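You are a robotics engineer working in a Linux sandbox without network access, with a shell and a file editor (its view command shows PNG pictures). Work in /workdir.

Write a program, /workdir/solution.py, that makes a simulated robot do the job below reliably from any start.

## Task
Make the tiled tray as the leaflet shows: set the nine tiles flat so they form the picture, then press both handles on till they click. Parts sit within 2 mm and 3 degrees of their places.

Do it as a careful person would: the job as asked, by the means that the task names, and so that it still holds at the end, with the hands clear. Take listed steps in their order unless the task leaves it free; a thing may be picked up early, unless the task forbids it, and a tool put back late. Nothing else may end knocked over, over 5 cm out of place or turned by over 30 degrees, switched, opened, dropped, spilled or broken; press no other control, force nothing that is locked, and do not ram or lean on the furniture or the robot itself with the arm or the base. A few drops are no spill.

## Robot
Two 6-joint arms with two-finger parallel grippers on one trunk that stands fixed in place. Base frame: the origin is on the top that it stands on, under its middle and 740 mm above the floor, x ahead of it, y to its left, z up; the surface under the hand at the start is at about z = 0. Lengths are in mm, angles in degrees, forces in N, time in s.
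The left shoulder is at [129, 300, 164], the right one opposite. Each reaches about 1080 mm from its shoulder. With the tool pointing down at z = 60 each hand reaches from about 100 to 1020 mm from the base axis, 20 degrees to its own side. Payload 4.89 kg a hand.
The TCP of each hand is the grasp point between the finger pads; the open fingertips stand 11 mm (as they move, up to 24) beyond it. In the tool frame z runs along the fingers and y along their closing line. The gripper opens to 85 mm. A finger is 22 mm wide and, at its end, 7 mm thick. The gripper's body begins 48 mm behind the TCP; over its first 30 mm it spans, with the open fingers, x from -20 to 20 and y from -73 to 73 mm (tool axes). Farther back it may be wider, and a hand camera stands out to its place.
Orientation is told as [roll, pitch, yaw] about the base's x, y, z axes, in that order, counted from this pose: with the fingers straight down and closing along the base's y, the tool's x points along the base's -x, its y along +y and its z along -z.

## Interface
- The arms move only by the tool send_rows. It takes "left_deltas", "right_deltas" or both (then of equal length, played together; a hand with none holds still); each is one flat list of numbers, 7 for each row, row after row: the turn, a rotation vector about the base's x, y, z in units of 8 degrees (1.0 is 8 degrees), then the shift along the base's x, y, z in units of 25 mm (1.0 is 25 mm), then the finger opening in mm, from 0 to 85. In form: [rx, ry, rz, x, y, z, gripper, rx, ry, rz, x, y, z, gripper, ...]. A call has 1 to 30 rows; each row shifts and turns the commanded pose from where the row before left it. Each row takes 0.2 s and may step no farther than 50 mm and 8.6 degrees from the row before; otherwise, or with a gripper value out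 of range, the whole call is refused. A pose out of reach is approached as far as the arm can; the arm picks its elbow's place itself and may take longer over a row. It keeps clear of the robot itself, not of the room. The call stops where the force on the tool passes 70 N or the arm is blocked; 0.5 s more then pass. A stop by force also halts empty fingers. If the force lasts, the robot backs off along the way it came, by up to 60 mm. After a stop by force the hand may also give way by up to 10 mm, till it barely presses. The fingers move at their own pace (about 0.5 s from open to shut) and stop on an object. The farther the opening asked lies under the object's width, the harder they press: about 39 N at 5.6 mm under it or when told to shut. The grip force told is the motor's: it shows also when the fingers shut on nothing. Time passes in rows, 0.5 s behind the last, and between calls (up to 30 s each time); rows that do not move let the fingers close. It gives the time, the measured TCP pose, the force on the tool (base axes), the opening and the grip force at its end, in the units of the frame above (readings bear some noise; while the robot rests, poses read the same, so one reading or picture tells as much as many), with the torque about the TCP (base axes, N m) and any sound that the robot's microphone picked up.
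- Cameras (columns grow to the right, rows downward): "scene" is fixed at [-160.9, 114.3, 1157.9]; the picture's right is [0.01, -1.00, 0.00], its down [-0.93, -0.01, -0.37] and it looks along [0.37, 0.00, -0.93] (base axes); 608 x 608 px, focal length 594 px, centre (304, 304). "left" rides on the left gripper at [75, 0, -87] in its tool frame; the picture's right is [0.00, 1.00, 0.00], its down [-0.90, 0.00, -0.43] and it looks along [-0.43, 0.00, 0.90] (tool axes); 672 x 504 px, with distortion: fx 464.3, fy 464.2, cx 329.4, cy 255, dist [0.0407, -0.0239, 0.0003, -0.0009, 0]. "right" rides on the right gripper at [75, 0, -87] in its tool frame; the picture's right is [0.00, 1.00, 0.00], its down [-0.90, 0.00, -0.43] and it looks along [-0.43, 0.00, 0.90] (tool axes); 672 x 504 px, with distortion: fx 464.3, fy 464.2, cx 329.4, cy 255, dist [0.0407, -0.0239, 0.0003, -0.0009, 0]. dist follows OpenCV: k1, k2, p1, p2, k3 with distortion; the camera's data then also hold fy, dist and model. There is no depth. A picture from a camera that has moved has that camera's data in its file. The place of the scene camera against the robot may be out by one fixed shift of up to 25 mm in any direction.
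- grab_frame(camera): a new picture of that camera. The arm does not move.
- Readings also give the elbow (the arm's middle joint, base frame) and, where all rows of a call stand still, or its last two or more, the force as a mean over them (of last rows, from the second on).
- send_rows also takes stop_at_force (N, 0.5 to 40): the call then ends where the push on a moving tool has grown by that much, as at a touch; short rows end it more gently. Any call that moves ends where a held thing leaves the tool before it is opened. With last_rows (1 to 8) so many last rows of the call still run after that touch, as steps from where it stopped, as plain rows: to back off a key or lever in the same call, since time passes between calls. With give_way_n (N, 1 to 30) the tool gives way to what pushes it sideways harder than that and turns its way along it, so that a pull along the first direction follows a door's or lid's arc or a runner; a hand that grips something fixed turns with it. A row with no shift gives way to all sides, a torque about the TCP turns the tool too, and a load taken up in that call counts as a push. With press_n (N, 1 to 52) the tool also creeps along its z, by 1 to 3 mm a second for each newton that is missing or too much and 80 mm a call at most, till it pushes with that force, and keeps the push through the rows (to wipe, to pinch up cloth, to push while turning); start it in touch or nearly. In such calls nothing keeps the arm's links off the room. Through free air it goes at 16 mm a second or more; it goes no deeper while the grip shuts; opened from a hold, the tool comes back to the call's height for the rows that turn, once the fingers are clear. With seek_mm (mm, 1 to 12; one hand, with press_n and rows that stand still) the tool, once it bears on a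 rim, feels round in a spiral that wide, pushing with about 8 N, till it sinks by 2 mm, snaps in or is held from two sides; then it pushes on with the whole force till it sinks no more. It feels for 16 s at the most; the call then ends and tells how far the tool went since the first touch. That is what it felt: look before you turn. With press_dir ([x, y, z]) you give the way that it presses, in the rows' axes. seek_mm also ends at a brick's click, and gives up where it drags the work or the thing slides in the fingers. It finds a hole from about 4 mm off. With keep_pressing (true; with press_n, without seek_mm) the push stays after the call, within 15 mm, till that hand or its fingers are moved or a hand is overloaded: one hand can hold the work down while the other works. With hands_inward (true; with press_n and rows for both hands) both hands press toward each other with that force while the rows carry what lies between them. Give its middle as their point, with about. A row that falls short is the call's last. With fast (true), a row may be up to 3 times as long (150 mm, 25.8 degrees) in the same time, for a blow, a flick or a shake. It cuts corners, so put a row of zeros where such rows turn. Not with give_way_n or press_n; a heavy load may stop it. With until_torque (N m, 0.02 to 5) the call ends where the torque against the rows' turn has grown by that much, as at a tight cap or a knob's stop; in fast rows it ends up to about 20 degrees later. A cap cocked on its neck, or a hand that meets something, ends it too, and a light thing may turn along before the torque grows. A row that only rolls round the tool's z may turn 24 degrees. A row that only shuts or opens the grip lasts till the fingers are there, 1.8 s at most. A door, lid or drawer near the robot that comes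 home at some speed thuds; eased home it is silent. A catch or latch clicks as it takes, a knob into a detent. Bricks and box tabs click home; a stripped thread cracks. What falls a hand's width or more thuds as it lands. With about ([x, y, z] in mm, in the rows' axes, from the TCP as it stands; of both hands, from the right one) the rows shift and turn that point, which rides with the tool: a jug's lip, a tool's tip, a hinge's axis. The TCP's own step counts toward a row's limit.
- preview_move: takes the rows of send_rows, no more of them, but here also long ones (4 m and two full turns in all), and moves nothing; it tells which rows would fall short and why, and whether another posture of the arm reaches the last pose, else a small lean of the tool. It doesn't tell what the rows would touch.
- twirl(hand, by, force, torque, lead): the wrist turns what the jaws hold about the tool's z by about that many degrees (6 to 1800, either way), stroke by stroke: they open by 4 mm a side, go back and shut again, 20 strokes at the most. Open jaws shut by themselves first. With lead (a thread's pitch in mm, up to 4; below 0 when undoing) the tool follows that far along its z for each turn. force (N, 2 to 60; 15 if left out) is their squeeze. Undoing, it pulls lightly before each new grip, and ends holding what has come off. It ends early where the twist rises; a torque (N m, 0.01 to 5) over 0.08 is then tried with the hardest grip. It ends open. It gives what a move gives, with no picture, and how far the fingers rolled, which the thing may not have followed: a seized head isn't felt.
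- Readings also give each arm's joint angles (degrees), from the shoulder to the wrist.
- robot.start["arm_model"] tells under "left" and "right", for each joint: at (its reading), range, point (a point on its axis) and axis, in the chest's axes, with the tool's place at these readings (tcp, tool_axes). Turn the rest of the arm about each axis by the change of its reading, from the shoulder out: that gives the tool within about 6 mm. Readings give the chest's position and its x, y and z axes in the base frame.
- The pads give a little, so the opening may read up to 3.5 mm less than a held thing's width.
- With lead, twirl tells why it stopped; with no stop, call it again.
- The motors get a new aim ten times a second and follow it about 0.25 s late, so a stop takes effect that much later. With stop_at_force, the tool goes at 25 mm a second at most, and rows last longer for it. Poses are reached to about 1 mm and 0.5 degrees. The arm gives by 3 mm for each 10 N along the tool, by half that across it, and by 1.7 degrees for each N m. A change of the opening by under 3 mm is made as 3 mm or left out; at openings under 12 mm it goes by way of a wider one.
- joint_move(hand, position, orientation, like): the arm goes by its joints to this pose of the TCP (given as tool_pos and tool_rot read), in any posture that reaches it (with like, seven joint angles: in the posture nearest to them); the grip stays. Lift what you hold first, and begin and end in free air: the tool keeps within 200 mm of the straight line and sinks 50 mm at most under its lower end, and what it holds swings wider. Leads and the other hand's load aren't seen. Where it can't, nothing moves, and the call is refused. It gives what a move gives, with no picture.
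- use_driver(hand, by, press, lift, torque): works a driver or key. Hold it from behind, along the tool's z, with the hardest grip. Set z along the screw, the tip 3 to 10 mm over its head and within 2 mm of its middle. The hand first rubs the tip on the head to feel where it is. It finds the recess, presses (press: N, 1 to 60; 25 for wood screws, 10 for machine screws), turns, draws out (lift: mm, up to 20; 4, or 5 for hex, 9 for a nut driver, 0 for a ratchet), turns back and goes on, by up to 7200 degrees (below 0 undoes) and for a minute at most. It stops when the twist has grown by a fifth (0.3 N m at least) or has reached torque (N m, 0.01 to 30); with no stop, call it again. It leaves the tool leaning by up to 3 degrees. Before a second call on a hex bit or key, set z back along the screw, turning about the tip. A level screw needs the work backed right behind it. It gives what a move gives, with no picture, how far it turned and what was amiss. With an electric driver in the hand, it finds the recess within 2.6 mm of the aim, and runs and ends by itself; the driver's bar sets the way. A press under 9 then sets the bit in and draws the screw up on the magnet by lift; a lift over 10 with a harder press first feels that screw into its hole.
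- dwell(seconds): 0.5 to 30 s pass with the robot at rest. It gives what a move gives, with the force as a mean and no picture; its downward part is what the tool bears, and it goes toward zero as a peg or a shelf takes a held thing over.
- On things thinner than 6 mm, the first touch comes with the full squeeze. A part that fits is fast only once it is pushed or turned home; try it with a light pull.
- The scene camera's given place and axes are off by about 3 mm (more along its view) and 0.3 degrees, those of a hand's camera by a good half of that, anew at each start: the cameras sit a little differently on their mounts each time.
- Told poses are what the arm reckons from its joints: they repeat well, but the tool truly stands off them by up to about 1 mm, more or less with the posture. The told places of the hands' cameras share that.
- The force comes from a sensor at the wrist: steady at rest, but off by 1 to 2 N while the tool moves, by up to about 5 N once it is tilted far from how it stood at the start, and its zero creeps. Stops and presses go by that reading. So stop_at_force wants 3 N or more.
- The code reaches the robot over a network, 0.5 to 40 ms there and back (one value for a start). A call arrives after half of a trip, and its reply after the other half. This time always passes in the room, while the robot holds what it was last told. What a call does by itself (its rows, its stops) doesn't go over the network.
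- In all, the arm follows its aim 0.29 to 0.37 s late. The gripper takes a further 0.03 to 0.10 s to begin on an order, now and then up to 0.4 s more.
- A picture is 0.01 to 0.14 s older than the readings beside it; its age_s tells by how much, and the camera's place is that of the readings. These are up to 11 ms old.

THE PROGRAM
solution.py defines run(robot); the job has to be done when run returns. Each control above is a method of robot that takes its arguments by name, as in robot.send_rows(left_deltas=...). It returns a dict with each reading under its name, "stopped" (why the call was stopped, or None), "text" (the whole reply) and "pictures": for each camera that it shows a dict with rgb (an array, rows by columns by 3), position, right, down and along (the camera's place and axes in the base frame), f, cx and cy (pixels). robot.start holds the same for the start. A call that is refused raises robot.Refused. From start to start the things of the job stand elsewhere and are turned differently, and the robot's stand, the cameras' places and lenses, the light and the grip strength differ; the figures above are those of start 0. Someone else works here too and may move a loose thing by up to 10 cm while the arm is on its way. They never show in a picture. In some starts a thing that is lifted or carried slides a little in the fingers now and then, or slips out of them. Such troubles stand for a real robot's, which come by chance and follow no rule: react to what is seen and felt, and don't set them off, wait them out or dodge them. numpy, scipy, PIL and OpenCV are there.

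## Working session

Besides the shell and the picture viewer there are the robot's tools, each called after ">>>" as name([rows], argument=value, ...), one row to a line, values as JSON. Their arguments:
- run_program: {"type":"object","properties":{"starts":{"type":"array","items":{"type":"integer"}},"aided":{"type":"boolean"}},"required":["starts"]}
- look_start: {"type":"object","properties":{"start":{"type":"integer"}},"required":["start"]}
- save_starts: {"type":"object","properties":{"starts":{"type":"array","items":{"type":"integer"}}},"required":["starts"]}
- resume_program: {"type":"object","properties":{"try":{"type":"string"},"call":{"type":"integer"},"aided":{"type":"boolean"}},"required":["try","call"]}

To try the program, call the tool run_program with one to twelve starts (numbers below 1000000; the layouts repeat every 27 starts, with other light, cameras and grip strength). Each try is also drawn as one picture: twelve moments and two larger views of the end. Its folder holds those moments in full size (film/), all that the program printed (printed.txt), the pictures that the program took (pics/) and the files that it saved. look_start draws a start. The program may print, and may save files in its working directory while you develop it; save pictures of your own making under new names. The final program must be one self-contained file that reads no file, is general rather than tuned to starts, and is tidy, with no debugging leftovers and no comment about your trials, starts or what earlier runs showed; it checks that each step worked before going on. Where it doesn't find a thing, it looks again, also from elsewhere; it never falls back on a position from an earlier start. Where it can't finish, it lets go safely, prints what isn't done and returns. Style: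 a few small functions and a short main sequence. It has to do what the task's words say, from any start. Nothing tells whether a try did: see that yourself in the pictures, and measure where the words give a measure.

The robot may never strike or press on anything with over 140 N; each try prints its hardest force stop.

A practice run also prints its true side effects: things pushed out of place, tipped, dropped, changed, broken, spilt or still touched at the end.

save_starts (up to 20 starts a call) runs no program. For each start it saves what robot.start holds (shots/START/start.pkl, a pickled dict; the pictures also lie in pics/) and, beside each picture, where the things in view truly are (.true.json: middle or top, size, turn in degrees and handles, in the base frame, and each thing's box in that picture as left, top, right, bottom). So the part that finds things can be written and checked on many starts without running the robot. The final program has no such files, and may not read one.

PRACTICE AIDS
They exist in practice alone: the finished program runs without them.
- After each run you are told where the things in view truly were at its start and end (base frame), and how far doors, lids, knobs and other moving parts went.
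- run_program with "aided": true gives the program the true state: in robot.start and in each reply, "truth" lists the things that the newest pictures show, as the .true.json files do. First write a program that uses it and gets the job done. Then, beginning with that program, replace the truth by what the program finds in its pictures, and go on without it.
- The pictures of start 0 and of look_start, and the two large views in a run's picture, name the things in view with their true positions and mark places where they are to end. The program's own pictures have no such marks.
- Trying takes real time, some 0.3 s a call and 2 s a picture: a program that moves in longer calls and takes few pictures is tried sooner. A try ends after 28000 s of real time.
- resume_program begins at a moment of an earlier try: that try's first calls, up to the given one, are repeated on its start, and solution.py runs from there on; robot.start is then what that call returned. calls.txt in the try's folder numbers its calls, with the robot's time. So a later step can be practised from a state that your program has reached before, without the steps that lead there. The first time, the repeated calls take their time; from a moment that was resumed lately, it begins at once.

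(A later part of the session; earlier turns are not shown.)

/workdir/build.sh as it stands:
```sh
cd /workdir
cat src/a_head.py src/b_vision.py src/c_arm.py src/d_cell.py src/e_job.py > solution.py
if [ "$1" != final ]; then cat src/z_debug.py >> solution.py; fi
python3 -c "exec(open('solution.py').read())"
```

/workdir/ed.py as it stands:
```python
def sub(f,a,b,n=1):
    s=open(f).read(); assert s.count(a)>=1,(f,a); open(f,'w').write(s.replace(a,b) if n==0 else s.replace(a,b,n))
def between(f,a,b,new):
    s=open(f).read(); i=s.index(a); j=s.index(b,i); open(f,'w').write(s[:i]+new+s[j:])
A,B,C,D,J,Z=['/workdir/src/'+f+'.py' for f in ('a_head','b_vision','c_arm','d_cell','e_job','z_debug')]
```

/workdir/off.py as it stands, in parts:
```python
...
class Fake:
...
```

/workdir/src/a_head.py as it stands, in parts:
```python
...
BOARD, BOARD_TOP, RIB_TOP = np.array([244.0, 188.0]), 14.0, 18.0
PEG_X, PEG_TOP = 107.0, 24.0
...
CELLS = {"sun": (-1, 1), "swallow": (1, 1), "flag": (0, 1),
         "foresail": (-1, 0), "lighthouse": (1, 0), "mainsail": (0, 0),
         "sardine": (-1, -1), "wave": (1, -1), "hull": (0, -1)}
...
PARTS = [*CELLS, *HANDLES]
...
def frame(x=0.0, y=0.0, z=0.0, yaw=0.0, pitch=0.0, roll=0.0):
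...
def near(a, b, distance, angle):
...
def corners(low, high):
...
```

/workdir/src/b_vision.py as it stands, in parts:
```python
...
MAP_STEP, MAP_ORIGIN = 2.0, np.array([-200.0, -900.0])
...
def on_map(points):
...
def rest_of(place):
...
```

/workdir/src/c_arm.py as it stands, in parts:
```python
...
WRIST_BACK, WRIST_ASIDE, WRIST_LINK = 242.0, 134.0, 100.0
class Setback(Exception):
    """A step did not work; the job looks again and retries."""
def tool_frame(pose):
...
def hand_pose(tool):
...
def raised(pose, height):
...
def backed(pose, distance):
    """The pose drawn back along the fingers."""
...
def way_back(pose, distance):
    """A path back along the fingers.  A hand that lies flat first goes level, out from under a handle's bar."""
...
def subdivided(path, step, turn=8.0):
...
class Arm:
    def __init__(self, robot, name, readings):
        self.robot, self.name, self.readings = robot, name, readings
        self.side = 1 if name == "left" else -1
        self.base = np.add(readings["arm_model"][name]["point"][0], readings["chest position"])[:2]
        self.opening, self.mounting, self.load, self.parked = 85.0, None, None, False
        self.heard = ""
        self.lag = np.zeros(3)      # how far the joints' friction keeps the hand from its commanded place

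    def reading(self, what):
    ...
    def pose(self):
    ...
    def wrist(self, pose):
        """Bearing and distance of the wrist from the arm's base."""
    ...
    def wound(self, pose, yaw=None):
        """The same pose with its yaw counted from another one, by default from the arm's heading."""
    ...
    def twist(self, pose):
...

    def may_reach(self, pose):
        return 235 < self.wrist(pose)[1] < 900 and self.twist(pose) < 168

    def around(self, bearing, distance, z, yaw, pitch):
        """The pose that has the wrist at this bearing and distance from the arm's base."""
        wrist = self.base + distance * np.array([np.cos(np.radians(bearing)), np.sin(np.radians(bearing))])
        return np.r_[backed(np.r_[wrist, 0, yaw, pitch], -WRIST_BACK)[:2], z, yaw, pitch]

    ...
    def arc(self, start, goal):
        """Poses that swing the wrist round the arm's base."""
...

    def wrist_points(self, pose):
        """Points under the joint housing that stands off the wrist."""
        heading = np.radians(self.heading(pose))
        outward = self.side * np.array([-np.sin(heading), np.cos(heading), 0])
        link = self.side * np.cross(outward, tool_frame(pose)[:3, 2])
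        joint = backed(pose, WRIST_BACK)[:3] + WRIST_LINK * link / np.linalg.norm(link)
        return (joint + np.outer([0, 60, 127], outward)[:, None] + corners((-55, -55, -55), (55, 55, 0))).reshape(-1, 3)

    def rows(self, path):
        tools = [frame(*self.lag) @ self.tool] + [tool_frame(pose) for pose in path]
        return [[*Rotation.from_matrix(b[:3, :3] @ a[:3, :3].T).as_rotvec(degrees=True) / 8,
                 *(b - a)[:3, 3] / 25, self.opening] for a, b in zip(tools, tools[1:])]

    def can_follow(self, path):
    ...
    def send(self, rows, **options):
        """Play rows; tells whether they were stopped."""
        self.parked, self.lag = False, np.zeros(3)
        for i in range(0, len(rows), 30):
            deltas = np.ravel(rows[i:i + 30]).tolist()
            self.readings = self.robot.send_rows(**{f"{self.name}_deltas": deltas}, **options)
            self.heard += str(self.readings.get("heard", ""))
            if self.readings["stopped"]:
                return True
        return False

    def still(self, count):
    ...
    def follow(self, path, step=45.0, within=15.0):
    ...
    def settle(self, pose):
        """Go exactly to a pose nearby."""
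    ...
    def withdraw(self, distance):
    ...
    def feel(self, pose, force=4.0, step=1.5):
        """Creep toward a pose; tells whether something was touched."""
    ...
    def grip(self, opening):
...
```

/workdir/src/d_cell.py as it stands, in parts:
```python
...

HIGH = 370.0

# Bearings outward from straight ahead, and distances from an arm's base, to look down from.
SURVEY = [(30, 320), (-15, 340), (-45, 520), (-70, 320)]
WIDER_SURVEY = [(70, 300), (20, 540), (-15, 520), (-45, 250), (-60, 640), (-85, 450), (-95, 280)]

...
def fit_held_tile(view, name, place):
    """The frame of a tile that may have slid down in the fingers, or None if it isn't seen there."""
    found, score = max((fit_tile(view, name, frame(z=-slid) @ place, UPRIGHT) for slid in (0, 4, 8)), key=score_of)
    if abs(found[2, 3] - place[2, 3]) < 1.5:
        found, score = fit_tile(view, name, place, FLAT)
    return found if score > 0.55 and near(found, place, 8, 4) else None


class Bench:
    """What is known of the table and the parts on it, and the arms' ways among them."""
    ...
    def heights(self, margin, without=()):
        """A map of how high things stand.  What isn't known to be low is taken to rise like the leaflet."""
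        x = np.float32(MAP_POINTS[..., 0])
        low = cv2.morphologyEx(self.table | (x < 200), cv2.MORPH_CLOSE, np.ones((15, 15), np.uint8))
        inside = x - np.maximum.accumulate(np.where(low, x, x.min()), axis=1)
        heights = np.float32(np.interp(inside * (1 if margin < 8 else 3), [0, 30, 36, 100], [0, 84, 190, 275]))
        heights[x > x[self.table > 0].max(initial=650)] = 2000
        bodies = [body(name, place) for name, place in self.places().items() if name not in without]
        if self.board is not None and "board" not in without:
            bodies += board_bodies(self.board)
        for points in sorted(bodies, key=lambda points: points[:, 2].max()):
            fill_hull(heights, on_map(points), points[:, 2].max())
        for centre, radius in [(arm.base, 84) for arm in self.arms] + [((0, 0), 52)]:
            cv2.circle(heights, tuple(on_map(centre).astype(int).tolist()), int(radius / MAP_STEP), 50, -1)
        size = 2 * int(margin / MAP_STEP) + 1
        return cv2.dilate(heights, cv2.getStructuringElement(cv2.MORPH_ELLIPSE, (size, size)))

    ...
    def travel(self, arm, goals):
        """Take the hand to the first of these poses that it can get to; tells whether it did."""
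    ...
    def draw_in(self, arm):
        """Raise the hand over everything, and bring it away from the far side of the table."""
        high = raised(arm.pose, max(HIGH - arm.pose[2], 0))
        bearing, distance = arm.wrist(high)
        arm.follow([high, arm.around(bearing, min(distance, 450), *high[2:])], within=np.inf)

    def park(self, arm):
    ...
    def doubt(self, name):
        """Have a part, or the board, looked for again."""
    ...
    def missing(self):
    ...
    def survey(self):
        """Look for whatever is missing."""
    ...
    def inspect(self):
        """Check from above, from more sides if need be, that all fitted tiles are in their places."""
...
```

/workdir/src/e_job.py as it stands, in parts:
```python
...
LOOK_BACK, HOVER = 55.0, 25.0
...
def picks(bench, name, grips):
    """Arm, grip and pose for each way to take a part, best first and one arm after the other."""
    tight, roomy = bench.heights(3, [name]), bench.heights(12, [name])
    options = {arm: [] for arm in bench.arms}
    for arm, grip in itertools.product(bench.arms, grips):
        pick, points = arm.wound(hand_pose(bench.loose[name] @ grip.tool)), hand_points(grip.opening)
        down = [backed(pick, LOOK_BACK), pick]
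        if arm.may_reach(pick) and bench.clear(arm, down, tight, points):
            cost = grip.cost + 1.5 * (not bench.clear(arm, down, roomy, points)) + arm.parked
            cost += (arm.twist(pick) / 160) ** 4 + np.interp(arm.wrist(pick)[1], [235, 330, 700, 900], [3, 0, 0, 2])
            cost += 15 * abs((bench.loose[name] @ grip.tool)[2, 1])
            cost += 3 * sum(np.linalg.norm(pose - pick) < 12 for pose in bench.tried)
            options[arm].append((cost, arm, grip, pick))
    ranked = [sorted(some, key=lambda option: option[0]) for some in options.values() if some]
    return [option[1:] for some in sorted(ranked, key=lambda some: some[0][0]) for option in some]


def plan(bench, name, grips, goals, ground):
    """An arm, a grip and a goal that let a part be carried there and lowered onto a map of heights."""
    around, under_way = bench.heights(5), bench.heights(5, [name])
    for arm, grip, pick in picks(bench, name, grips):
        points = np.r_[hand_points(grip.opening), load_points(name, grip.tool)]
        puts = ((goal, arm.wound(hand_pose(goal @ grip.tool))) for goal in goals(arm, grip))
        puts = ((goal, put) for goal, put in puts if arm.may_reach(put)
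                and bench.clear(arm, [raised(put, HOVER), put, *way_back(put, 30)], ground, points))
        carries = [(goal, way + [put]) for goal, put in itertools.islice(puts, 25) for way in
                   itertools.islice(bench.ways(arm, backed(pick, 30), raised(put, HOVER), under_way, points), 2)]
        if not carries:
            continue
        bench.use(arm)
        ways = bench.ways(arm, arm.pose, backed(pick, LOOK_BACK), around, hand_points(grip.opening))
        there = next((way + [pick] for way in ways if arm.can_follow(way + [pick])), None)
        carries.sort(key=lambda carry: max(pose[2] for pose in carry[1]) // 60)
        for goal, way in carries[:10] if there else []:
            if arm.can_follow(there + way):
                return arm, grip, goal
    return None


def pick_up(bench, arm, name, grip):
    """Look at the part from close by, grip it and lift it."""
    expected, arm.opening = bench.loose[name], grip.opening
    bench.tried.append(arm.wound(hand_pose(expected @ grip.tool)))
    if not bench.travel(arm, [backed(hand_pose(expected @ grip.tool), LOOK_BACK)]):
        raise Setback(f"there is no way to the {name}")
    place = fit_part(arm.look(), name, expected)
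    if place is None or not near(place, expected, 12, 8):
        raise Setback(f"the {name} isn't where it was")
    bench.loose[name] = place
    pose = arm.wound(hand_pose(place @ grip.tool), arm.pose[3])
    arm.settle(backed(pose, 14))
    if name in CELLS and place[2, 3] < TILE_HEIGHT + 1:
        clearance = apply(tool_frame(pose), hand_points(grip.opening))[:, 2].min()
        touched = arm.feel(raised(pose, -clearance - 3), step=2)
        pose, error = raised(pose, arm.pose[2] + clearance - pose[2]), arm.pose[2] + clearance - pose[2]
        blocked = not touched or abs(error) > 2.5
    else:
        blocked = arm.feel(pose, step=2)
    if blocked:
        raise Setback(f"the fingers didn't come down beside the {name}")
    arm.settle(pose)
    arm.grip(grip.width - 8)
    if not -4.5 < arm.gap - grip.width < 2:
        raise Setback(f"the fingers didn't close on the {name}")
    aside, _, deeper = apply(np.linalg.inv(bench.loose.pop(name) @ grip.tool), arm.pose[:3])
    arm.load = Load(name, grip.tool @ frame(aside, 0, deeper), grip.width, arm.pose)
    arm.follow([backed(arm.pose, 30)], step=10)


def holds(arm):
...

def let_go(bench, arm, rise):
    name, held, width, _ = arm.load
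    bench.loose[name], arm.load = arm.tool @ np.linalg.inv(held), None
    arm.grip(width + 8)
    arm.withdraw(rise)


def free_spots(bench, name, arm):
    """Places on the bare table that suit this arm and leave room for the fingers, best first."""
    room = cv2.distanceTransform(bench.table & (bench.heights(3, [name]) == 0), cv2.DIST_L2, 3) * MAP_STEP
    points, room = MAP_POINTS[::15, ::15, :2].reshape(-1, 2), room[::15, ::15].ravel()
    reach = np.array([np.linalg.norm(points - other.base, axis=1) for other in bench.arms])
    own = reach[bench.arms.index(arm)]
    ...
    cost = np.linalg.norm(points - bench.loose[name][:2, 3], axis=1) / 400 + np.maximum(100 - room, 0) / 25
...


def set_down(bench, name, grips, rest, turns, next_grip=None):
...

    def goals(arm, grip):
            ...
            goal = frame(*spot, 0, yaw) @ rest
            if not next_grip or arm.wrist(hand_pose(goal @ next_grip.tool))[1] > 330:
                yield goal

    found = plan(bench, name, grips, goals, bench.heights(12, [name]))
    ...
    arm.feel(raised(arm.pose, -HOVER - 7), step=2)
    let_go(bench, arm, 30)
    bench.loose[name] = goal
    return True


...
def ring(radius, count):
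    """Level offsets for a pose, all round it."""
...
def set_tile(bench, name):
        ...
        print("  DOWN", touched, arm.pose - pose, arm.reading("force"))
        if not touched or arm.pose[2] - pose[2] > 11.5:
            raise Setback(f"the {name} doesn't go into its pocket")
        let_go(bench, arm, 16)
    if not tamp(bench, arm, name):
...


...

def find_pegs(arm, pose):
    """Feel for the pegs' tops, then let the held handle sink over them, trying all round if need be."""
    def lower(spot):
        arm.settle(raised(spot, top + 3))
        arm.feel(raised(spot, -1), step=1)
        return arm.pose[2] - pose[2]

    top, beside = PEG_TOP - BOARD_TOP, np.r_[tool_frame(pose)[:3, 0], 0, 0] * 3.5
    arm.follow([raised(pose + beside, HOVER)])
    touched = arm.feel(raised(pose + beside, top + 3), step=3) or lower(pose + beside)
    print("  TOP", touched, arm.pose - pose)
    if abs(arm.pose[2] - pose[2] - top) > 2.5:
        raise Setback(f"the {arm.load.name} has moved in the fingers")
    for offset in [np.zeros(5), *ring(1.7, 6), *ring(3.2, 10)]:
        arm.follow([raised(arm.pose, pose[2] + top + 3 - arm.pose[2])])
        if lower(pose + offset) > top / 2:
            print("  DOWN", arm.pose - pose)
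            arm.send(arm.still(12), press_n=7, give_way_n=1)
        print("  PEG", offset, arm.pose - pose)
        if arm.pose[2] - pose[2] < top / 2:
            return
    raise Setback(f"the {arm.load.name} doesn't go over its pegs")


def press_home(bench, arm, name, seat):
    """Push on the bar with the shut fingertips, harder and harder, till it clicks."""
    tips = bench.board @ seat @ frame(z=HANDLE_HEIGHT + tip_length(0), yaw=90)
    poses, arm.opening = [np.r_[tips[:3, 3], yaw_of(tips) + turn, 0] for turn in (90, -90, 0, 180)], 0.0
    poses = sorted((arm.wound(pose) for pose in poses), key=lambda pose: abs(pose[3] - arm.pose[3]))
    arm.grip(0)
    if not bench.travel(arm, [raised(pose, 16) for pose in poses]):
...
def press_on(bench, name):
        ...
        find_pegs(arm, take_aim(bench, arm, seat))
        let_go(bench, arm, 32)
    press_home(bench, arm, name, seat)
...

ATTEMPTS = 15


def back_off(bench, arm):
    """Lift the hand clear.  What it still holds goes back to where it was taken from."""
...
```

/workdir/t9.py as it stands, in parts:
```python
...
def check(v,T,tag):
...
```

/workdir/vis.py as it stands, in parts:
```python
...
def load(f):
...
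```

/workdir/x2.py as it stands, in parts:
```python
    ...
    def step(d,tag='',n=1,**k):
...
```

```bash
cd /workdir && cat dev.py off.py exp.sh explib.py; tail -25 runs/021_start1/printed.txt | cut -c1-400; ls runs/021_start1 runs/021_start1/film | head -40; tail -12 runs/021_start1/calls.txt | cut -c1-300; python3 -c "
import pickle
s=pickle.load(open('shots/1/start.pkl','rb'))
import pprint; pprint.pprint(s['arm_model']); print(s['chest position'])"
```

```text
import json,pickle,glob,os,time,sys
exec(open('/workdir/src/a_head.py').read()); exec(open('/workdir/src/b_vision.py').read())
CAM=np.eye(4); CAM[:3,:3]=np.array([[0,1,0],[-.9028,0,-.4301],[-.4301,0,.9028]]).T; CAM[:3,3]=[75,0,-87]
def mkview(p,opening=85,mount=np.eye(4)):
    T=np.eye(4); T[:3,:3]=np.array([p['right'],p['down'],p['along']]).T; T[:3,3]=p['position']
    return View(p,T@np.linalg.inv(CAM),opening,CAM@mount)
def pk(f): return list(pickle.load(open(f,'rb'))['pictures'].values())[0]
def png(f):
    p=json.load(open(f[:-4]+'.json')); p['rgb']=cv2.imread(f)[...,::-1]; return p
def show(T): return np.round(np.r_[T[:3,3],Rotation.from_matrix(T[:3,:3]).as_euler('xyz',degrees=True)[::-1]],2)
np.set_printoptions(precision=2,suppress=True,linewidth=160)
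LAY=pickle.load(open('/workdir/layouts.pkl','rb'))
def looks(run):
    fs=sorted(f for f in glob.glob(run+'/pics/*.png') if not os.path.basename(f).startswith('000'))
    fs.sort(key=lambda f:int(os.path.basename(f).split('_')[0]))
    ms=[pickle.load(open(f,'rb')) for f in sorted(glob.glob(run+'/look*.pkl'))]
    return {m['n']:(f,m) for f,m in zip(fs,ms)}
def lview(L,n,mount=None):
    f,m=L[n]
    return View(png(f),m['tool'],m['gap'],mount if mount is not None else m['mounting'] if m['mounting'] is not None else MOUNTING)
def sheet(L,ns,cols=3,scale=1,mask=False,out='pics/a.png'):
    ims=[]
    for n in ns:
        im=cv2.imread(L[n][0])
        if mask:
            v=lview(L,n); e=cv2.Canny(np.uint8(v.open*255),50,100)>0; im[e]=(0,0,255)
        im=cv2.resize(im,None,fx=scale,fy=scale,interpolation=cv2.INTER_AREA)
        cv2.putText(im,str(n),(5,20),0,.7,(255,255,255),2); ims.append(im)
    while len(ims)%cols: ims.append(ims[0]*0)
    cv2.imwrite(out,np.vstack([np.hstack(ims[i:i+cols]) for i in range(0,len(ims),cols)]))
exec(open('/workdir/dev.py').read())
for f in 'c_arm','d_cell','e_job': exec(open(f'/workdir/src/{f}.py').read())
class Fake:
    def __init__(s,n=0): s.start=pickle.load(open(f'/workdir/shots/{n}/start.pkl','rb'))
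def offbench(f,n=0):
    b=Bench(Fake(n)); b.__dict__.update(pickle.load(open(f,'rb'))); return b
def mapimg(b,h):
    return np.uint8(np.dstack([np.clip(h,0,255),b.green*120,b.bare*60]))
def savemap(im,out='pics/a.png'): cv2.imwrite(out,cv2.resize(np.ascontiguousarray(im.transpose(1,0,2)[::-1,::-1]),None,fx=2,fy=2,interpolation=cv2.INTER_NEAREST))
cd /workdir; sh build.sh; cat >> solution.py <<'F'

def resume_arm(robot,name):
    st=dict(robot.start); 
    if 'arm_model' not in st: st['arm_model']={n:{'point':[[60,s*420,0]]} for n,s in (('left',1),('right',-1))}
    return Arm(robot,name,st)
def say(arm,tag=''): print(tag,'t',arm.readings['t'],arm.pose,'gap',arm.gap,'F',arm.reading('force'),'T',arm.reading('wrist_torque'))
F
cat $1 >> solution.py
import numpy as np, cv2, pickle
from scipy.spatial.transform import Rotation as Rot
R0=np.diag([-1.,1,-1])
def rot(r=0,p=0,y=0): return Rot.from_euler('xyz',[r,p,y],degrees=True).as_matrix()@R0
class Arm:
    def __init__(s,robot,h):
        s.r=robot;s.h=h;s.last=robot.start;s.g=85
    def pose(s):
        return np.array(s.last[s.h+'_tool_pos']),rot(*s.last[s.h+'_tool_rot'])
    def go(s,p,R=None,g=None,step=40,**kw):
        p0,Ra=s.pose()
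        if R is None:R=Ra
        if g is not None:s.g=g
        rv=Rot.from_matrix(R@Ra.T).as_rotvec(degrees=True); d=np.array(p)-p0
        n=int(max(1,np.ceil(np.linalg.norm(d)/step),np.ceil(np.linalg.norm(rv)/8)))
        row=list(rv/n/8)+list(d/n/25)+[s.g]
        while n>0:
            k=min(n,30);n-=k
            s.last=s.r.send_rows(**{s.h+'_deltas':[float(v) for v in row*k]},**kw)
            if s.last['stopped']: print('stopped',s.last['stopped']);break
        return s.last
    def pic(s,name):
        r=s.r.grab_frame(camera=s.h)
        pickle.dump(r,open(name+'.pkl','wb'))
        return r
    self.follow(way_back(self.pose, distance), step=15)
    ~~~~~~~~~~~^^^^^^^^^^^^^^^^^^^^^^^^^^^^^^^^^^^^^^^^
  File "solution.py", line 691, in follow
    raise Setback(f"the {self.name} arm stopped on its way: {self.readings['stopped']}")
<run_path>.Setback: the left arm stopped on its way: None

During handling of the above exception, another exception occurred:

Traceback (most recent call last):
  File "solution.py", line 1372, in run
    back_off(bench, arm)
    ~~~~~~~~^^^^^^^^^^^^
  File "solution.py", line 1340, in back_off
    arm.withdraw(LOOK_BACK)
    ~~~~~~~~~~~~^^^^^^^^^^^
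  File "solution.py", line 702, in withdraw
    self.follow(way_back(self.pose, distance), step=15)
    ~~~~~~~~~~~^^^^^^^^^^^^^^^^^^^^^^^^^^^^^^^^^^^^^^^^
  File "solution.py", line 691, in follow
    raise Setback(f"the {self.name} arm stopped on its way: {self.readings['stopped']}")
<run_path>.Setback: the left arm stopped on its way: None
runs/021_start1:
calls.txt
film
film.png
look001.pkl
look002.pkl
look003.pkl
look004.pkl
look005.pkl
look006.pkl
look007.pkl
look008.pkl
look009.pkl
look010.pkl
look011.pkl
look012.pkl
look013.pkl
look014.pkl
look015.pkl
look016.pkl
look017.pkl
look018.pkl
look019.pkl
look020.pkl
look021.pkl
look022.pkl
look023.pkl
look024.pkl
look025.pkl
look026.pkl
look027.pkl
look028.pkl
look029.pkl
look030.pkl
look031.pkl
look032.pkl
look033.pkl
look034.pkl
look035.pkl
look036.pkl
394 572.2 s send_rows
395 574.2 s send_rows
396 575.2 s send_rows
397 576.6 s send_rows
398 578.3 s send_rows
399 578.3 s preview_move
400 583.9 s send_rows
401 587.3 s send_rows
402 588.7 s send_rows
403 590.1 s send_rows
404 591.6 s send_rows
405 592.4 s send_rows
{'left': {'at': [-37.34, -14.61, 0.0, 108.84, 94.22, 90.01, -37.33],
          'axis': [[0.0, 0.0, -1.0],
                   [-0.6065, 0.7951, 0.0],
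                   [0.0, 0.0, 0.0],
                   [-0.6065, 0.7951, 0.0],
                   [0.6065, -0.7951, 0.0],
                   [0.7951, 0.6065, -0.0003],
                   [0.0003, 0.0, 1.0]],
          'point': [[60.0, 420.0, 0.0],
                    [143.7, 310.3, 0.0],
                    [143.7, 310.3, 0.0],
                    [-21.0, 349.4, 411.3],
                    [289.8, 586.5, 382.4],
                    [366.9, 485.6, 382.4],
                    [446.3, 546.2, 282.3]],
          'range': [[-170.0, 170.0],
                    [-95.0, 112.0],
                    [0.0, 0.0],
                    [2.0, 164.0],
                    [-66.0, 273.0],
                    [-170.0, 170.0],
                    [-175.0, 175.0]],
          'slides': [False, False, False, False, False, False, False],
          'tcp': [446.3, 546.2, 140.3],
          'tool_axes': [[-1.0, -0.0002, 0.0003],
                        [-0.0002, 1.0, 0.0],
                        [-0.0003, 0.0, -1.0]]},
 'right': {'at': [34.15, 14.71, 0.0, 87.25, 102.03, 90.0, 34.17],
           'axis': [[0.0, 0.0, 1.0],
                    [-0.5614, 0.8276, 0.0],
                    [0.0, 0.0, 0.0],
                    [-0.5614, 0.8276, 0.0],
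                    [0.5614, -0.8276, 0.0],
                    [-0.8276, -0.5614, -0.0011],
                    [0.0009, 0.0007, -1.0]],
           'point': [[60.0, -420.0, 0.0],
                     [-17.5, -305.8, 0.0],
                     [-17.5, -305.8, 0.0],
                     [145.4, -353.6, 411.1],
                     [462.8, -138.3, 329.8],
                     [391.5, -33.2, 329.8],
                     [474.3, 23.0, 230.0]],
           'range': [[-170.0, 170.0],
                     [-95.0, 112.0],
                     [0.0, 0.0],
                     [2.0, 164.0],
                     [-66.0, 273.0],
                     [-170.0, 170.0],
                     [-175.0, 175.0]],
           'slides': [False, False, False, False, False, False, False],
           'tcp': [474.4, 23.1, 87.9],
           'tool_axes': [[-1.0, 0.0004, -0.0009],
                         [0.0004, 1.0, 0.0007],
                         [0.0009, 0.0007, -1.0]]}}
[0.1, -0.0, 164.2]
```

```bash
cd /workdir && ls runs/021_start1/film; grep -n -A12 "t 538.3" runs/021_start1/printed.txt | cut -c1-250 | head -50; sed -n 365,405p runs/021_start1/calls.txt | tr '\n' ';'
```

```text
00_0s.png
01_34s.png
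02_66s.png
03_93s.png
04_121s.png
05_153s.png
06_195s.png
07_251s.png
08_314s.png
09_390s.png
10_484s.png
11_592s.png
126:   !! t 538.3 right [ 198.7  -194.     47.8    51.77   51.8 ] gap 9.9 ['stopped in row 22 (right hand): the held thing left the tool; the commanded pose is now the measured one']
127-Setback: the right arm stopped on its way: stopped in row 22 (right hand): the held thing left the tool; the commanded pose is now the measured one
128-survey: looks 55 board [320.11  50.3    0.    -4.58   0.     0.  ] missing []
129-   second handle [500.64 474.78   9.91 -16.19   0.    94.  ]
130-   first handle [ 217.54 -192.71    9.91  -61.46    0.     94.  ]
131-  board by right [320.96  50.72   0.    -4.54   0.     0.  ] look 56
132-    fit sun look 56 [-0.3  -0.32  0.    0.06  0.    0.  ] 0.96
133-    fit swallow look 56 [-0.54  0.61  0.    0.06  0.    0.  ] 0.95
134-    fit flag look 56 [-0.52  0.3   0.   -0.1   0.    0.  ] 0.96
135-    fit foresail look 56 [-0.28  0.42  0.   -0.04  0.    0.  ] 0.95
136-    fit lighthouse look 56 [ 0.47  0.22  0.   -0.22  0.    0.  ] 0.96
137-    fit mainsail look 56 [ 0.26  0.05  0.   -0.11  0.    0.  ] 0.95
138-    fit sardine look 56 [ 0.04 -0.02  0.   -0.28  0.    0.  ] 0.95
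365 516.4 s preview_move;366 516.5 s preview_move;367 523.2 s send_rows;368 525.9 s send_rows;369 525.9 s grab_frame;370 527.4 s send_rows;371 529.4 s send_rows;372 530.4 s send_rows;373 531.8 s send_rows;374 533.5 s send_rows;375 533.5 s preview_move;376 538.3 s send_rows;377 539.7 s send_rows;378 541.5 s send_rows;379 541.5 s preview_move;380 544.4 s send_rows;381 544.4 s grab_frame;382 544.9 s preview_move;383 547.7 s send_rows;384 547.8 s grab_frame;385 549.8 s preview_move;386 556.4 s send_rows;387 559.3 s send_rows;388 559.4 s preview_move;389 559.4 s preview_move;390 559.6 s preview_move;391 566.6 s send_rows;392 570.6 s send_rows;393 570.7 s grab_frame;394 572.2 s send_rows;395 574.2 s send_rows;396 575.2 s send_rows;397 576.6 s send_rows;398 578.3 s send_rows;399 578.3 s preview_move;400 583.9 s send_rows;401 587.3 s send_rows;402 588.7 s send_rows;403 590.1 s send_rows;404 591.6 s send_rows;405 592.4 s send_rows;
```

View /workdir/runs/021_start1/film.png

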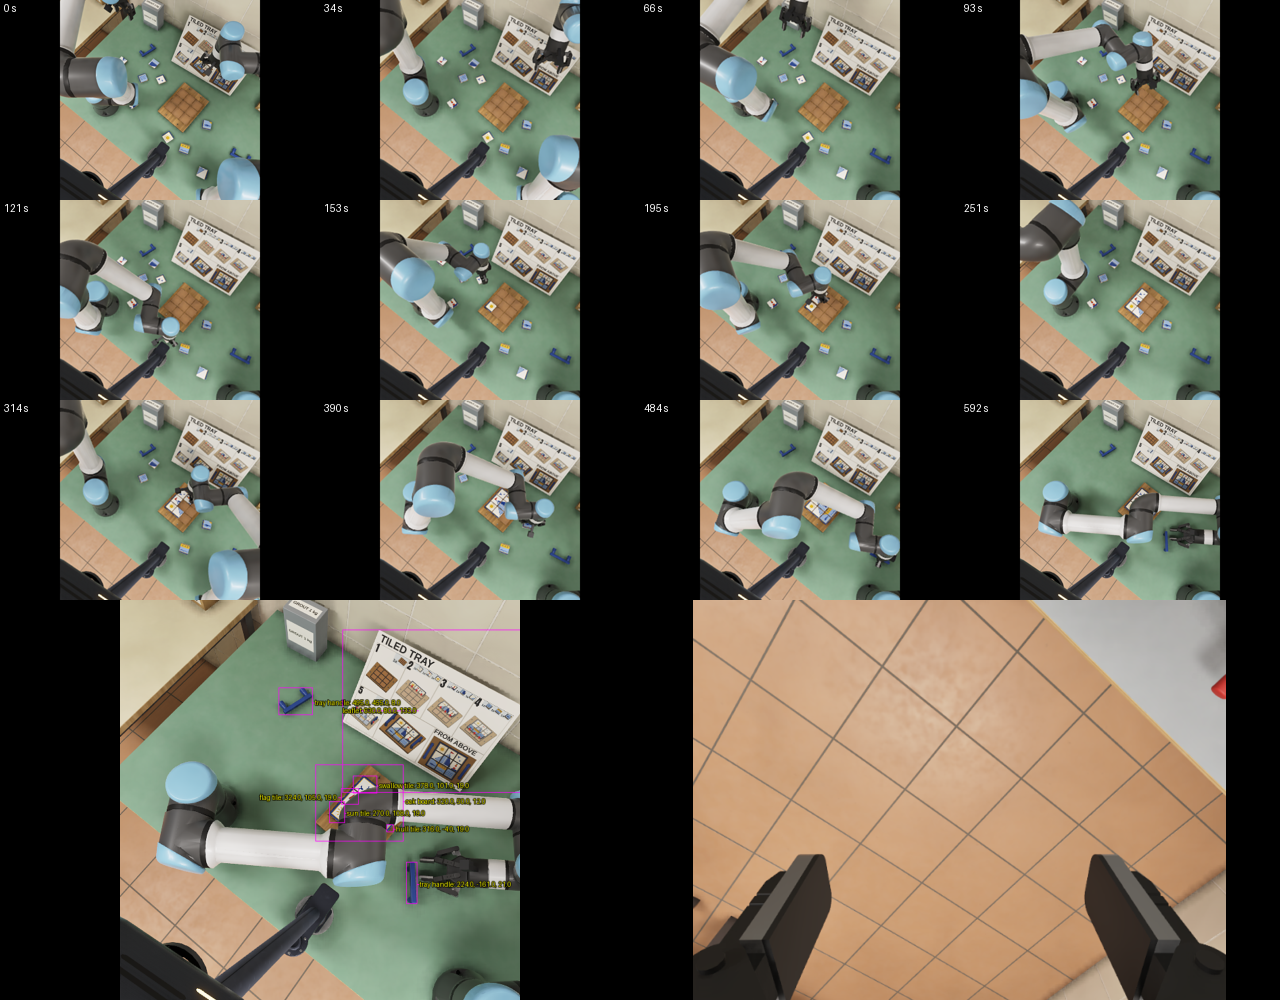

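```bash
cd /workdir && cat > x5.py <<'E'
def run(robot):
    print(robot.start['text'])
    r=robot.grab_frame(camera='scene')
    r=robot.grab_frame(camera='right')
E
sh exp.sh x5.py; cat runs/021_start1/printed.txt | sed -n 139,150p | cut -c1-250
```

```text
    fit wave look 56 [ 0.47  0.4   0.   -0.29  0.    0.  ] 0.96
    fit hull look 56 [-0.54 -0.28  0.   -0.1   0.    0.  ] 0.95
plan first handle: left pick [ 178.62 -166.07   28.6    28.54  -24.  ] put [ 266.51 -147.45   20.1   -61.25   70.  ] previews 136 looks 56 t 559.3 cpu 71
    fit first handle look 57 [ 0.38 -0.04 -0.62  0.01 -0.14 -0.  ] 0.97
  picked first handle gap 18.0 dz [0.   0.83 0.41]
   !! t 583.9 left [ 266.8  -147.8    45.5   -61.05   69.6 ] gap 17.6 ['the right upper arm leant on something, up to 5 N']
Setback: the left arm stopped on its way: None
Traceback (most recent call last):
  File "solution.py", line 1367, in run
    advance(bench, name)
    ~~~~~~~^^^^^^^^^^^^^
  File "solution.py", line 1354, in advance
```

>>> resume_program(try="021_start1", call=400)

```text
start 1: the program ran to its end; ended at 584 s after 2 calls; force stops 0; side effects: az handle1 is still touched; picture: runs/022_start1/film.png
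truly, at the start (base frame, mm): oak board middle [320.0, 50.0, 12.0], turned 175.0 degrees; sun tile middle [123.0, 19.0, 5.0], turned -110.0 degrees; flag tile middle [333.0, 535.0, 5.0], turned 89.0 degrees; swallow tile middle [381.0, 260.0, 5.0], turned -29.0 degrees; foresail tile middle [80.0, -235.0, 5.0], turned 103.0 degrees; mainsail tile middle [443.0, 362.0, 5.0], turned 178.0 degrees; lighthouse tile middle [156.0, 299.0, 5.0], turned -17.0 degrees; sardine tile middle [309.0, -117.0, 5.0], turned -67.0 degrees; hull tile middle [125.0, -90.0, 5.0], turned -72.0 degrees; wave tile middle [321.0, 355.0, 5.0], turned 149.0 degrees; tray handle middle [495.0, 455.0, 8.0], turned -106.0 degrees; tray handle middle [275.0, -352.0, 8.0], turned -171.0 degrees; leaflet middle [630.0, 80.0, 133.0], turned -88.0 degrees; grout box middle [692.0, 557.0, 85.0], turned -86.0 degrees
truly, at the end (base frame, mm): oak board middle [320.0, 50.0, 12.0], turned 175.0 degrees; flag tile middle [324.0, 105.0, 19.0], turned -5.0 degrees; swallow tile middle [378.0, 101.0, 19.0], turned -5.0 degrees; mainsail tile middle [321.0, 50.0, 19.0], turned -5.0 degrees; hull tile middle [316.0, -4.0, 19.0], turned -5.0 degrees; wave tile middle [371.0, -8.0, 19.0], turned -5.0 degrees; tray handle middle [495.0, 455.0, 8.0], turned -106.0 degrees; tray handle middle [222.0, -155.0, 44.0], turned -53.0 degrees; leaflet middle [630.0, 80.0, 133.0], turned -88.0 degrees
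t: 583.9
left_tool_pos: [266.8, -148.0, 45.4]
left_tool_rot: [0.8, 69.6, -60.3]
left_force: [-0.4, -1.6, -1.5]
left_wrist_torque: [0.26, 0.07, -0.08]
left_finger_gap: 17.6
left_grip_force: 30.0
left_joint angles: [58.3, 70.4, 0.0, 31.8, 32.7, 92.7, -0.7]
left_elbow: [264.1, 76.1, 306.9]
right_tool_pos: [-215.5, -813.0, 369.6]
right_tool_rot: [-0.3, 0.0, -141.1]
right_force: [0.7, 0.9, -0.1]
right_wrist_torque: [-0.09, 0.08, 0.0]
right_finger_gap: 84.7
right_grip_force: 0.0
right_joint angles: [-141.1, -4.1, 0.0, 90.6, 86.5, 90.3, 0.1]
right_elbow: [88.0, -405.9, 588.1]
left joints allow a turn about the tool's z of: [170.0, -170.0]
the right upper arm leant on something, up to 5 N
chest position: [0.1, -0.0, 164.2]
chest axes: [[1.0, 0.0, 0.0], [0.0, 1.0, 0.0], [0.0, 0.0, 1.0]]
```

```bash
cd /workdir && cat > x5.py <<'E'
def run(robot):
    print(robot.start['text'])
    arm=resume_arm(robot,'left'); arm.opening=10.
    goal=arm.wound(np.array([266.51,-147.45,45.1,-61.25,70.]))
    start=arm.pose
    print(start,goal)
    path=subdivided([start]+arm.arc(start,goal)+[goal],45)
    for k,p in enumerate(path[1:]):
        arm.send(arm.rows([p])+arm.still(1))
        print(k,arm.pose,arm.reading('joint angles'),backed(arm.pose,242)[:3])
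        if k%3==0: robot.grab_frame(camera='scene')
E
sh exp.sh x5.py
```

```text
(no output)
```

>>> resume_program(try="021_start1", call=398)

```text
start 1: the program ran to its end; ended at 600 s after 28 calls; force stops 0; side effects: none; picture: runs/023_start1/film.png
truly, at the start (base frame, mm): oak board middle [320.0, 50.0, 12.0], turned 175.0 degrees; sun tile middle [123.0, 19.0, 5.0], turned -110.0 degrees; flag tile middle [333.0, 535.0, 5.0], turned 89.0 degrees; swallow tile middle [381.0, 260.0, 5.0], turned -29.0 degrees; foresail tile middle [80.0, -235.0, 5.0], turned 103.0 degrees; mainsail tile middle [443.0, 362.0, 5.0], turned 178.0 degrees; lighthouse tile middle [156.0, 299.0, 5.0], turned -17.0 degrees; sardine tile middle [309.0, -117.0, 5.0], turned -67.0 degrees; hull tile middle [125.0, -90.0, 5.0], turned -72.0 degrees; wave tile middle [321.0, 355.0, 5.0], turned 149.0 degrees; tray handle middle [495.0, 455.0, 8.0], turned -106.0 degrees; tray handle middle [275.0, -352.0, 8.0], turned -171.0 degrees; leaflet middle [630.0, 80.0, 133.0], turned -88.0 degrees; grout box middle [692.0, 557.0, 85.0], turned -86.0 degrees
truly, at the end (base frame, mm): oak board middle [320.0, 50.0, 12.0], turned 175.0 degrees; flag tile middle [324.0, 105.0, 19.0], turned -5.0 degrees; swallow tile middle [378.0, 101.0, 19.0], turned -5.0 degrees; mainsail tile middle [321.0, 50.0, 19.0], turned -5.0 degrees; hull tile middle [316.0, -4.0, 19.0], turned -5.0 degrees; wave tile middle [371.0, -8.0, 19.0], turned -5.0 degrees; tray handle middle [495.0, 455.0, 8.0], turned -106.0 degrees; tray handle middle [120.0, -311.0, 8.0], turned -120.0 degrees; leaflet middle [630.0, 80.0, 133.0], turned -88.0 degrees
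7.45   45.1   -61.25   70.  ]
0 [ 164.9 -191.4   56.    24.1  -19.5] [ 75.2  31.1   0.   96.2 124.  109.2  99.9] [  91.16 -224.39  284.12]
1 [ 160.5  -211.     54.9    19.78  -14.4 ] [ 74.3  31.8   0.   94.9 125.8 104.3  94.2] [ 103.87 -231.36  289.3 ]
2 [ 157.1 -229.    55.1   15.2   -9.8] [ 73.4  32.8   0.   92.9 125.9  99.8  88.5] [ 117.35 -239.8   293.57]
3 [ 152.7  -250.1    53.6    10.28   -5.1 ] [ 72.5  34.4   0.   90.  125.3  95.   82.7] [ 131.53 -253.94  294.64]
4 [ 148.5 -254.7   53.3    6.4   -0.6] [ 71.4  34.7   0.   89.1 123.8  90.6  77.8] [ 145.98 -254.98  295.29]
5 [ 141.3  -260.7    52.5     2.03    4.2 ] [ 70.6  35.7   0.   87.  120.6  86.3  72.6] [ 159.01 -260.07  293.85]
6 [ 137.6  -269.9    51.9    -1.85    8.7 ] [ 69.6  37.    0.   84.8 118.2  82.1  67.6] [ 174.19 -271.08  291.12]
   !! t 586.5 left [ 126.3  -280.4    53.4    -8.54   14.  ] gap 10.3 ['stopped in row 2 (left hand): the held thing left the tool; the commanded pose is now the measured one']
7 [ 126.3  -280.4    53.4    -8.54   14.  ] [ 69.1  38.4   0.   82.  114.6  77.1  59.7] [ 184.22 -289.09  288.21]
8 [ 129.1 -270.7   52.   -11.7   18.5] [ 67.7  39.2   0.   80.3 109.   74.7  54.6] [ 204.29 -286.27  281.49]
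9 [ 128.4  -266.3    50.8   -16.64   23.  ] [ 66.9  40.7   0.   77.6 103.1  72.6  48. ] [ 219.   -293.38  273.56]
10 [ 128.8  -259.7    49.5   -20.61   27.8 ] [65.9 42.2  0.  75.2 97.2 70.5 41.7] [ 234.44 -299.42  263.57]
11 [ 127.2  -254.5    50.2   -25.19   32.2 ] [65.5 44.2  0.  71.5 90.2 69.7 35.6] [ 243.89 -309.39  254.98]
12 [ 139.5 -241.4   48.8  -30.1   37.2] [64.3 46.8  0.  67.4 81.9 70.4 28.6] [ 266.08 -314.78  241.56]
13 [ 149.3  -227.6    48.6   -34.23   41.8 ] [63.1 48.7  0.  64.4 75.2 71.  22.2] [ 282.66 -318.34  229.  ]
14 [ 160.8 -214.9   47.7  -38.9   46.6] [62.5 51.8  0.  59.6 67.3 73.1 16.7] [ 297.64 -325.32  213.98]
15 [ 171.3  -202.7    47.6   -43.24   51.3 ] [62.  54.8  0.  55.1 60.2 75.5 11.9] [ 308.88 -332.09  198.91]
16 [ 195.3 -188.    46.8  -47.8   55.7] [60.8 58.3  0.  49.9 53.2 79.3  7.4] [ 329.59 -336.1   183.17]
17 [ 218.9  -174.6    46.    -52.34   60.6 ] [59.9 62.5  0.  43.6 45.7 83.6  3.9] [ 347.73 -341.5   164.8 ]
18 [ 242.3  -161.2    46.2   -56.88   65.5 ] [59.1 66.7  0.  37.3 38.5 88.   1. ] [ 362.62 -345.64  146.56]
19 [ 267.   -147.3    44.7   -61.25   69.8 ] [58.3 70.5  0.  31.8 32.5 92.7 -1.3] [ 376.24 -346.42  128.25]
20 [ 265.7  -147.9    44.9   -61.26   69.9 ] [58.4 70.7  0.  31.6 32.3 92.8 -0.8] [ 374.96 -347.17  128.06]
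```

```bash
cd /workdir && cat > e1.py <<'E'
exec(open('ed.py').read())
sub(C,'''        self.base = np.add(readings["arm_model"][name]["point"][0], readings["chest position"])[:2]
''','''        self.shoulder = np.add(readings["arm_model"][name]["point"][0], readings["chest position"])
        self.base = self.shoulder[:2]
''')
between(C,'    def may_reach(self','    def around(','''    def wrist_joint(self, pose):
        """The joint at the forearm's end, and the way in which its housing stands off the wrist."""
        heading = np.radians(self.heading(pose))
        outward = self.side * np.array([-np.sin(heading), np.cos(heading), 0])
        link = self.side * np.cross(outward, tool_frame(pose)[:3, 2])
        return backed(pose, WRIST_BACK)[:3] + WRIST_LINK * link / np.linalg.norm(link), outward

    def wrist_points(self, pose):
        """Points under that housing."""
        joint, outward = self.wrist_joint(pose)
        return (joint + np.outer([0, 60, 127], outward)[:, None] + corners((-55, -55, -55), (55, 55, 0))).reshape(-1, 3)

    def strain(self, pose):
        """How far the arm is folded or stretched: 0 at ease, 1 at its limit."""
        joint, outward = self.wrist_joint(pose)
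        stretch = np.linalg.norm(joint + WRIST_ASIDE * outward - self.shoulder)
        return max((330 - self.wrist(pose)[1]) / 95, (stretch - 620) / 180, 0)

    def may_reach(self, pose):
        return self.strain(pose) < 1 and self.twist(pose) < 168

''')
s=open(C).read()
i=s.index('    def wrist_points(self, pose):\n        """Points under the joint'); j=s.index('    def rows(')
open(C,'w').write(s[:i]+s[j:])
sub(C,'''            self.readings = self.robot.send_rows(**{f"{self.name}_deltas": deltas}, **options)
''','''            try:
                self.readings = self.robot.send_rows(**{f"{self.name}_deltas": deltas}, **options)
            except self.robot.Refused as refusal:
                raise Setback(f"a move was refused: {refusal}") from None
''')
sub(C,'''            raise Setback(f"the {self.name} arm stopped on its way: {self.readings['stopped']}")''',
'''            raise Setback(f"the {self.name} arm fell short: {self.readings['stopped'] or 'out of its reach'}")''')
sub(C,'''        self.follow(way_back(self.pose, distance), step=15)
''','''        self.follow(way_back(self.pose, distance), step=15, within=np.inf)

    def rise(self, height):
        """Go straight up, if the hand is under this height."""
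        if self.pose[2] < height:
            self.follow([raised(self.pose, height - self.pose[2])], within=np.inf)
''')
sub(D,'''        for centre, radius in [(arm.base, 84) for arm in self.arms] + [((0, 0), 52)]:
            cv2.circle(heights, tuple(on_map(centre).astype(int).tolist()), int(radius / MAP_STEP), 50, -1)
''','''        columns = [(arm.base, SHOULDER_STEPS) for arm in self.arms] + [((0, 0), MAST_STEPS)]
        for centre, steps in columns:
            for radius, height in steps:
                cv2.circle(heights, tuple(on_map(centre).astype(int).tolist()), int(radius / MAP_STEP), height, -1)
''')
sub(D,'''HIGH = 370.0
''','''HIGH = 370.0

# Radii and heights of the robot's own parts that stand on the table.
SHOULDER_STEPS, MAST_STEPS = [(84, 50), (64, 235)], [(52, 50), (26, 1000)]
''')
sub(D,'''        high = raised(arm.pose, max(HIGH - arm.pose[2], 0))
        bearing, distance = arm.wrist(high)
        arm.follow([high, arm.around(bearing, min(distance, 450), *high[2:])], within=np.inf)
''','''        arm.rise(HIGH)
        bearing, distance = arm.wrist(arm.pose)
        arm.follow([arm.around(bearing, min(distance, 450), *arm.pose[2:])], within=np.inf)
''')
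sub(D,'''    if abs(found[2, 3] - place[2, 3]) < 1.5:''','''    if -1.5 < found[2, 3] - place[2, 3] < 3:''')
sub(J,'''np.interp(arm.wrist(pick)[1], [235, 330, 700, 900], [3, 0, 0, 2])''','''2.5 * arm.strain(pick)''')
sub(J,'''            if arm.can_follow(there + way):''','''            if arm.can_follow(there + way + way_back(way[-1], 30)):''')
sub(J,'''not near(place, expected, 12, 8)''','''not near(place, expected, 12, 12)''')
sub(J,'''            if not next_grip or arm.wrist(hand_pose(goal @ next_grip.tool))[1] > 330:
                yield goal
''','''            poses = [backed(hand_pose(goal @ some.tool), LOOK_BACK) for some in (grip, next_grip or grip)]
            if max(map(arm.strain, poses)) < 0.5:
                yield goal
''')
between(J,'def let_go(','def free_spots(','''def let_go(bench, arm, place, rise):
    """Open the fingers and draw back.  The part is to rest in this frame."""
    load, arm.load = arm.load, None
    bench.loose[load.name] = place
    arm.grip(load.width + 8)
    arm.withdraw(rise)


''')
sub(J,'''    let_go(bench, arm, 30)
    bench.loose[name] = goal
''','''    let_go(bench, arm, goal, 30)
''')
sub(J,'let_go(bench, arm, 16)','let_go(bench, arm, bench.board @ seat, 16)')
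sub(J,'let_go(bench, arm, 32)','let_go(bench, arm, bench.board @ seat, 32)')
sub(J,'arm.pose[2] - pose[2] > 11.5','arm.pose[2] - pose[2] > 12')
between(J,'def find_pegs(','def press_home(','''def find_pegs(arm, pose):
    """Feel for the pegs' tops, then let the held handle sink over them, trying all round if need be."""
    def height():
        return arm.pose[2] - pose[2]

    def lower(spot):
        arm.settle(raised(spot, top + 3))
        arm.feel(raised(spot, -1), step=1)

    top, beside = PEG_TOP - BOARD_TOP, np.r_[tool_frame(pose)[:3, 0], 0, 0] * 3.5
    arm.follow([raised(pose + beside, HOVER)])
    if not arm.feel(raised(pose + beside, top + 3), step=3):
        lower(pose + beside)
    print("  TOP", arm.pose - pose)
    if abs(height() - top) > 2.5:
        raise Setback(f"the {arm.load.name} has moved in the fingers")
    for offset in [np.zeros(5), *ring(1.7, 6), *ring(3.2, 10)]:
        arm.rise(pose[2] + top + 3)
        lower(pose + offset)
        print("  DOWN", arm.pose - pose)
        for force, under in (7, np.inf), (11, top - 2):
            if top / 2 < height() < under:
                arm.send(arm.still(12), press_n=force, give_way_n=1)
                print("  PEG", force, offset, arm.pose - pose)
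        if height() <= top / 2:
            return
    raise Setback(f"the {arm.load.name} doesn't go over its pegs")


''')
s=open(J).read(); i=s.index('def back_off(')
open(J,'w').write(s[:i]+'''def attempt(step, *arguments):
    """Do a step; tells whether it worked."""
    try:
        step(*arguments)
    except Setback as setback:
        print("Setback:", setback)
        return False
    return True


def put_back(bench, arm):
    """Lower what the hand holds onto the spot that it was taken from, or else where it is."""
    arm.follow([raised(arm.pose, HOVER)], step=10, within=np.inf)
    bench.travel(arm, [raised(arm.load.origin, HOVER)])
    arm.feel(raised(arm.pose, -arm.pose[2]), step=3)


def back_off(bench, arm):
    """Get the hand empty and clear of everything."""
    if arm.load and holds(arm):
        attempt(put_back, bench, arm)
    if arm.load:
        attempt(let_go, bench, arm, arm.tool @ np.linalg.inv(arm.load.held), LOOK_BACK)
    elif arm.pose[2] < CLEAR:
        attempt(arm.grip, min(arm.gap + 12, 85))
        attempt(arm.withdraw, LOOK_BACK)
    attempt(arm.rise, CLEAR)


def advance(bench, name):
    """Do the next step for a part, or with none the last check."""
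    if bench.missing():
        bench.survey()
    if bench.fitted and (name not in CELLS or bench.measured_by is None):
        bench.inspect()
    if name in bench.missing():
        raise Setback(f"the {name} isn't to be seen")
    if name in CELLS:
        set_tile(bench, name)
    elif name:
        (press_on if rest_of(bench.loose[name]) == "standing" else stand_up)(bench, name)


def run(robot):
    bench, attempts, checked = Bench(robot), collections.Counter(), False
    for arm in bench.arms:
        attempt(bench.draw_in, arm)
    while not checked:
        name = next((name for name in PARTS if name not in bench.fitted), None)
        attempts[name] += 1
        if attempts[name] > ATTEMPTS:
            break
        if attempt(advance, bench, name):
            checked = name is None
        else:
            for arm in bench.arms:
                back_off(bench, arm)
            bench.doubt(name)
            bench.measured_by = None
    for arm in bench.arms:
        attempt(bench.park, arm)
    left = [name for name in PARTS if name not in bench.fitted]
    print("The tray is made." if checked else f"Not done: {', '.join(left) or 'the last check'}.")
''')
sub(J,'ATTEMPTS = 15','ATTEMPTS, CLEAR = 15, 110.0')
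E
python3 e1.py && sh build.sh && python3 - <<'E'
exec(open('/workdir/off.py').read())
b=Bench(Fake(1)); a=b.arms[1]
for p in ([266.8,-147.8,45.4,-61,69.6],[164.9,-191.4,56,24.1,-19.5],[415,658,23,-174,45]):
    p=np.array(p); j,o=a.wrist_joint(p); print(np.linalg.norm(j+134*o-a.shoulder), a.strain(p))
print([np.sqrt(425**2+392**2+2*425*392*np.cos(np.radians(q))) for q in (31.8,96.2)])
E
```

```text
785.4895068977427 0.9193861494319038
545.8897158703452 0
158.7441961181912 0.4489411759296768
[np.float64(785.7946584847871), np.float64(546.1717812911548)]
```

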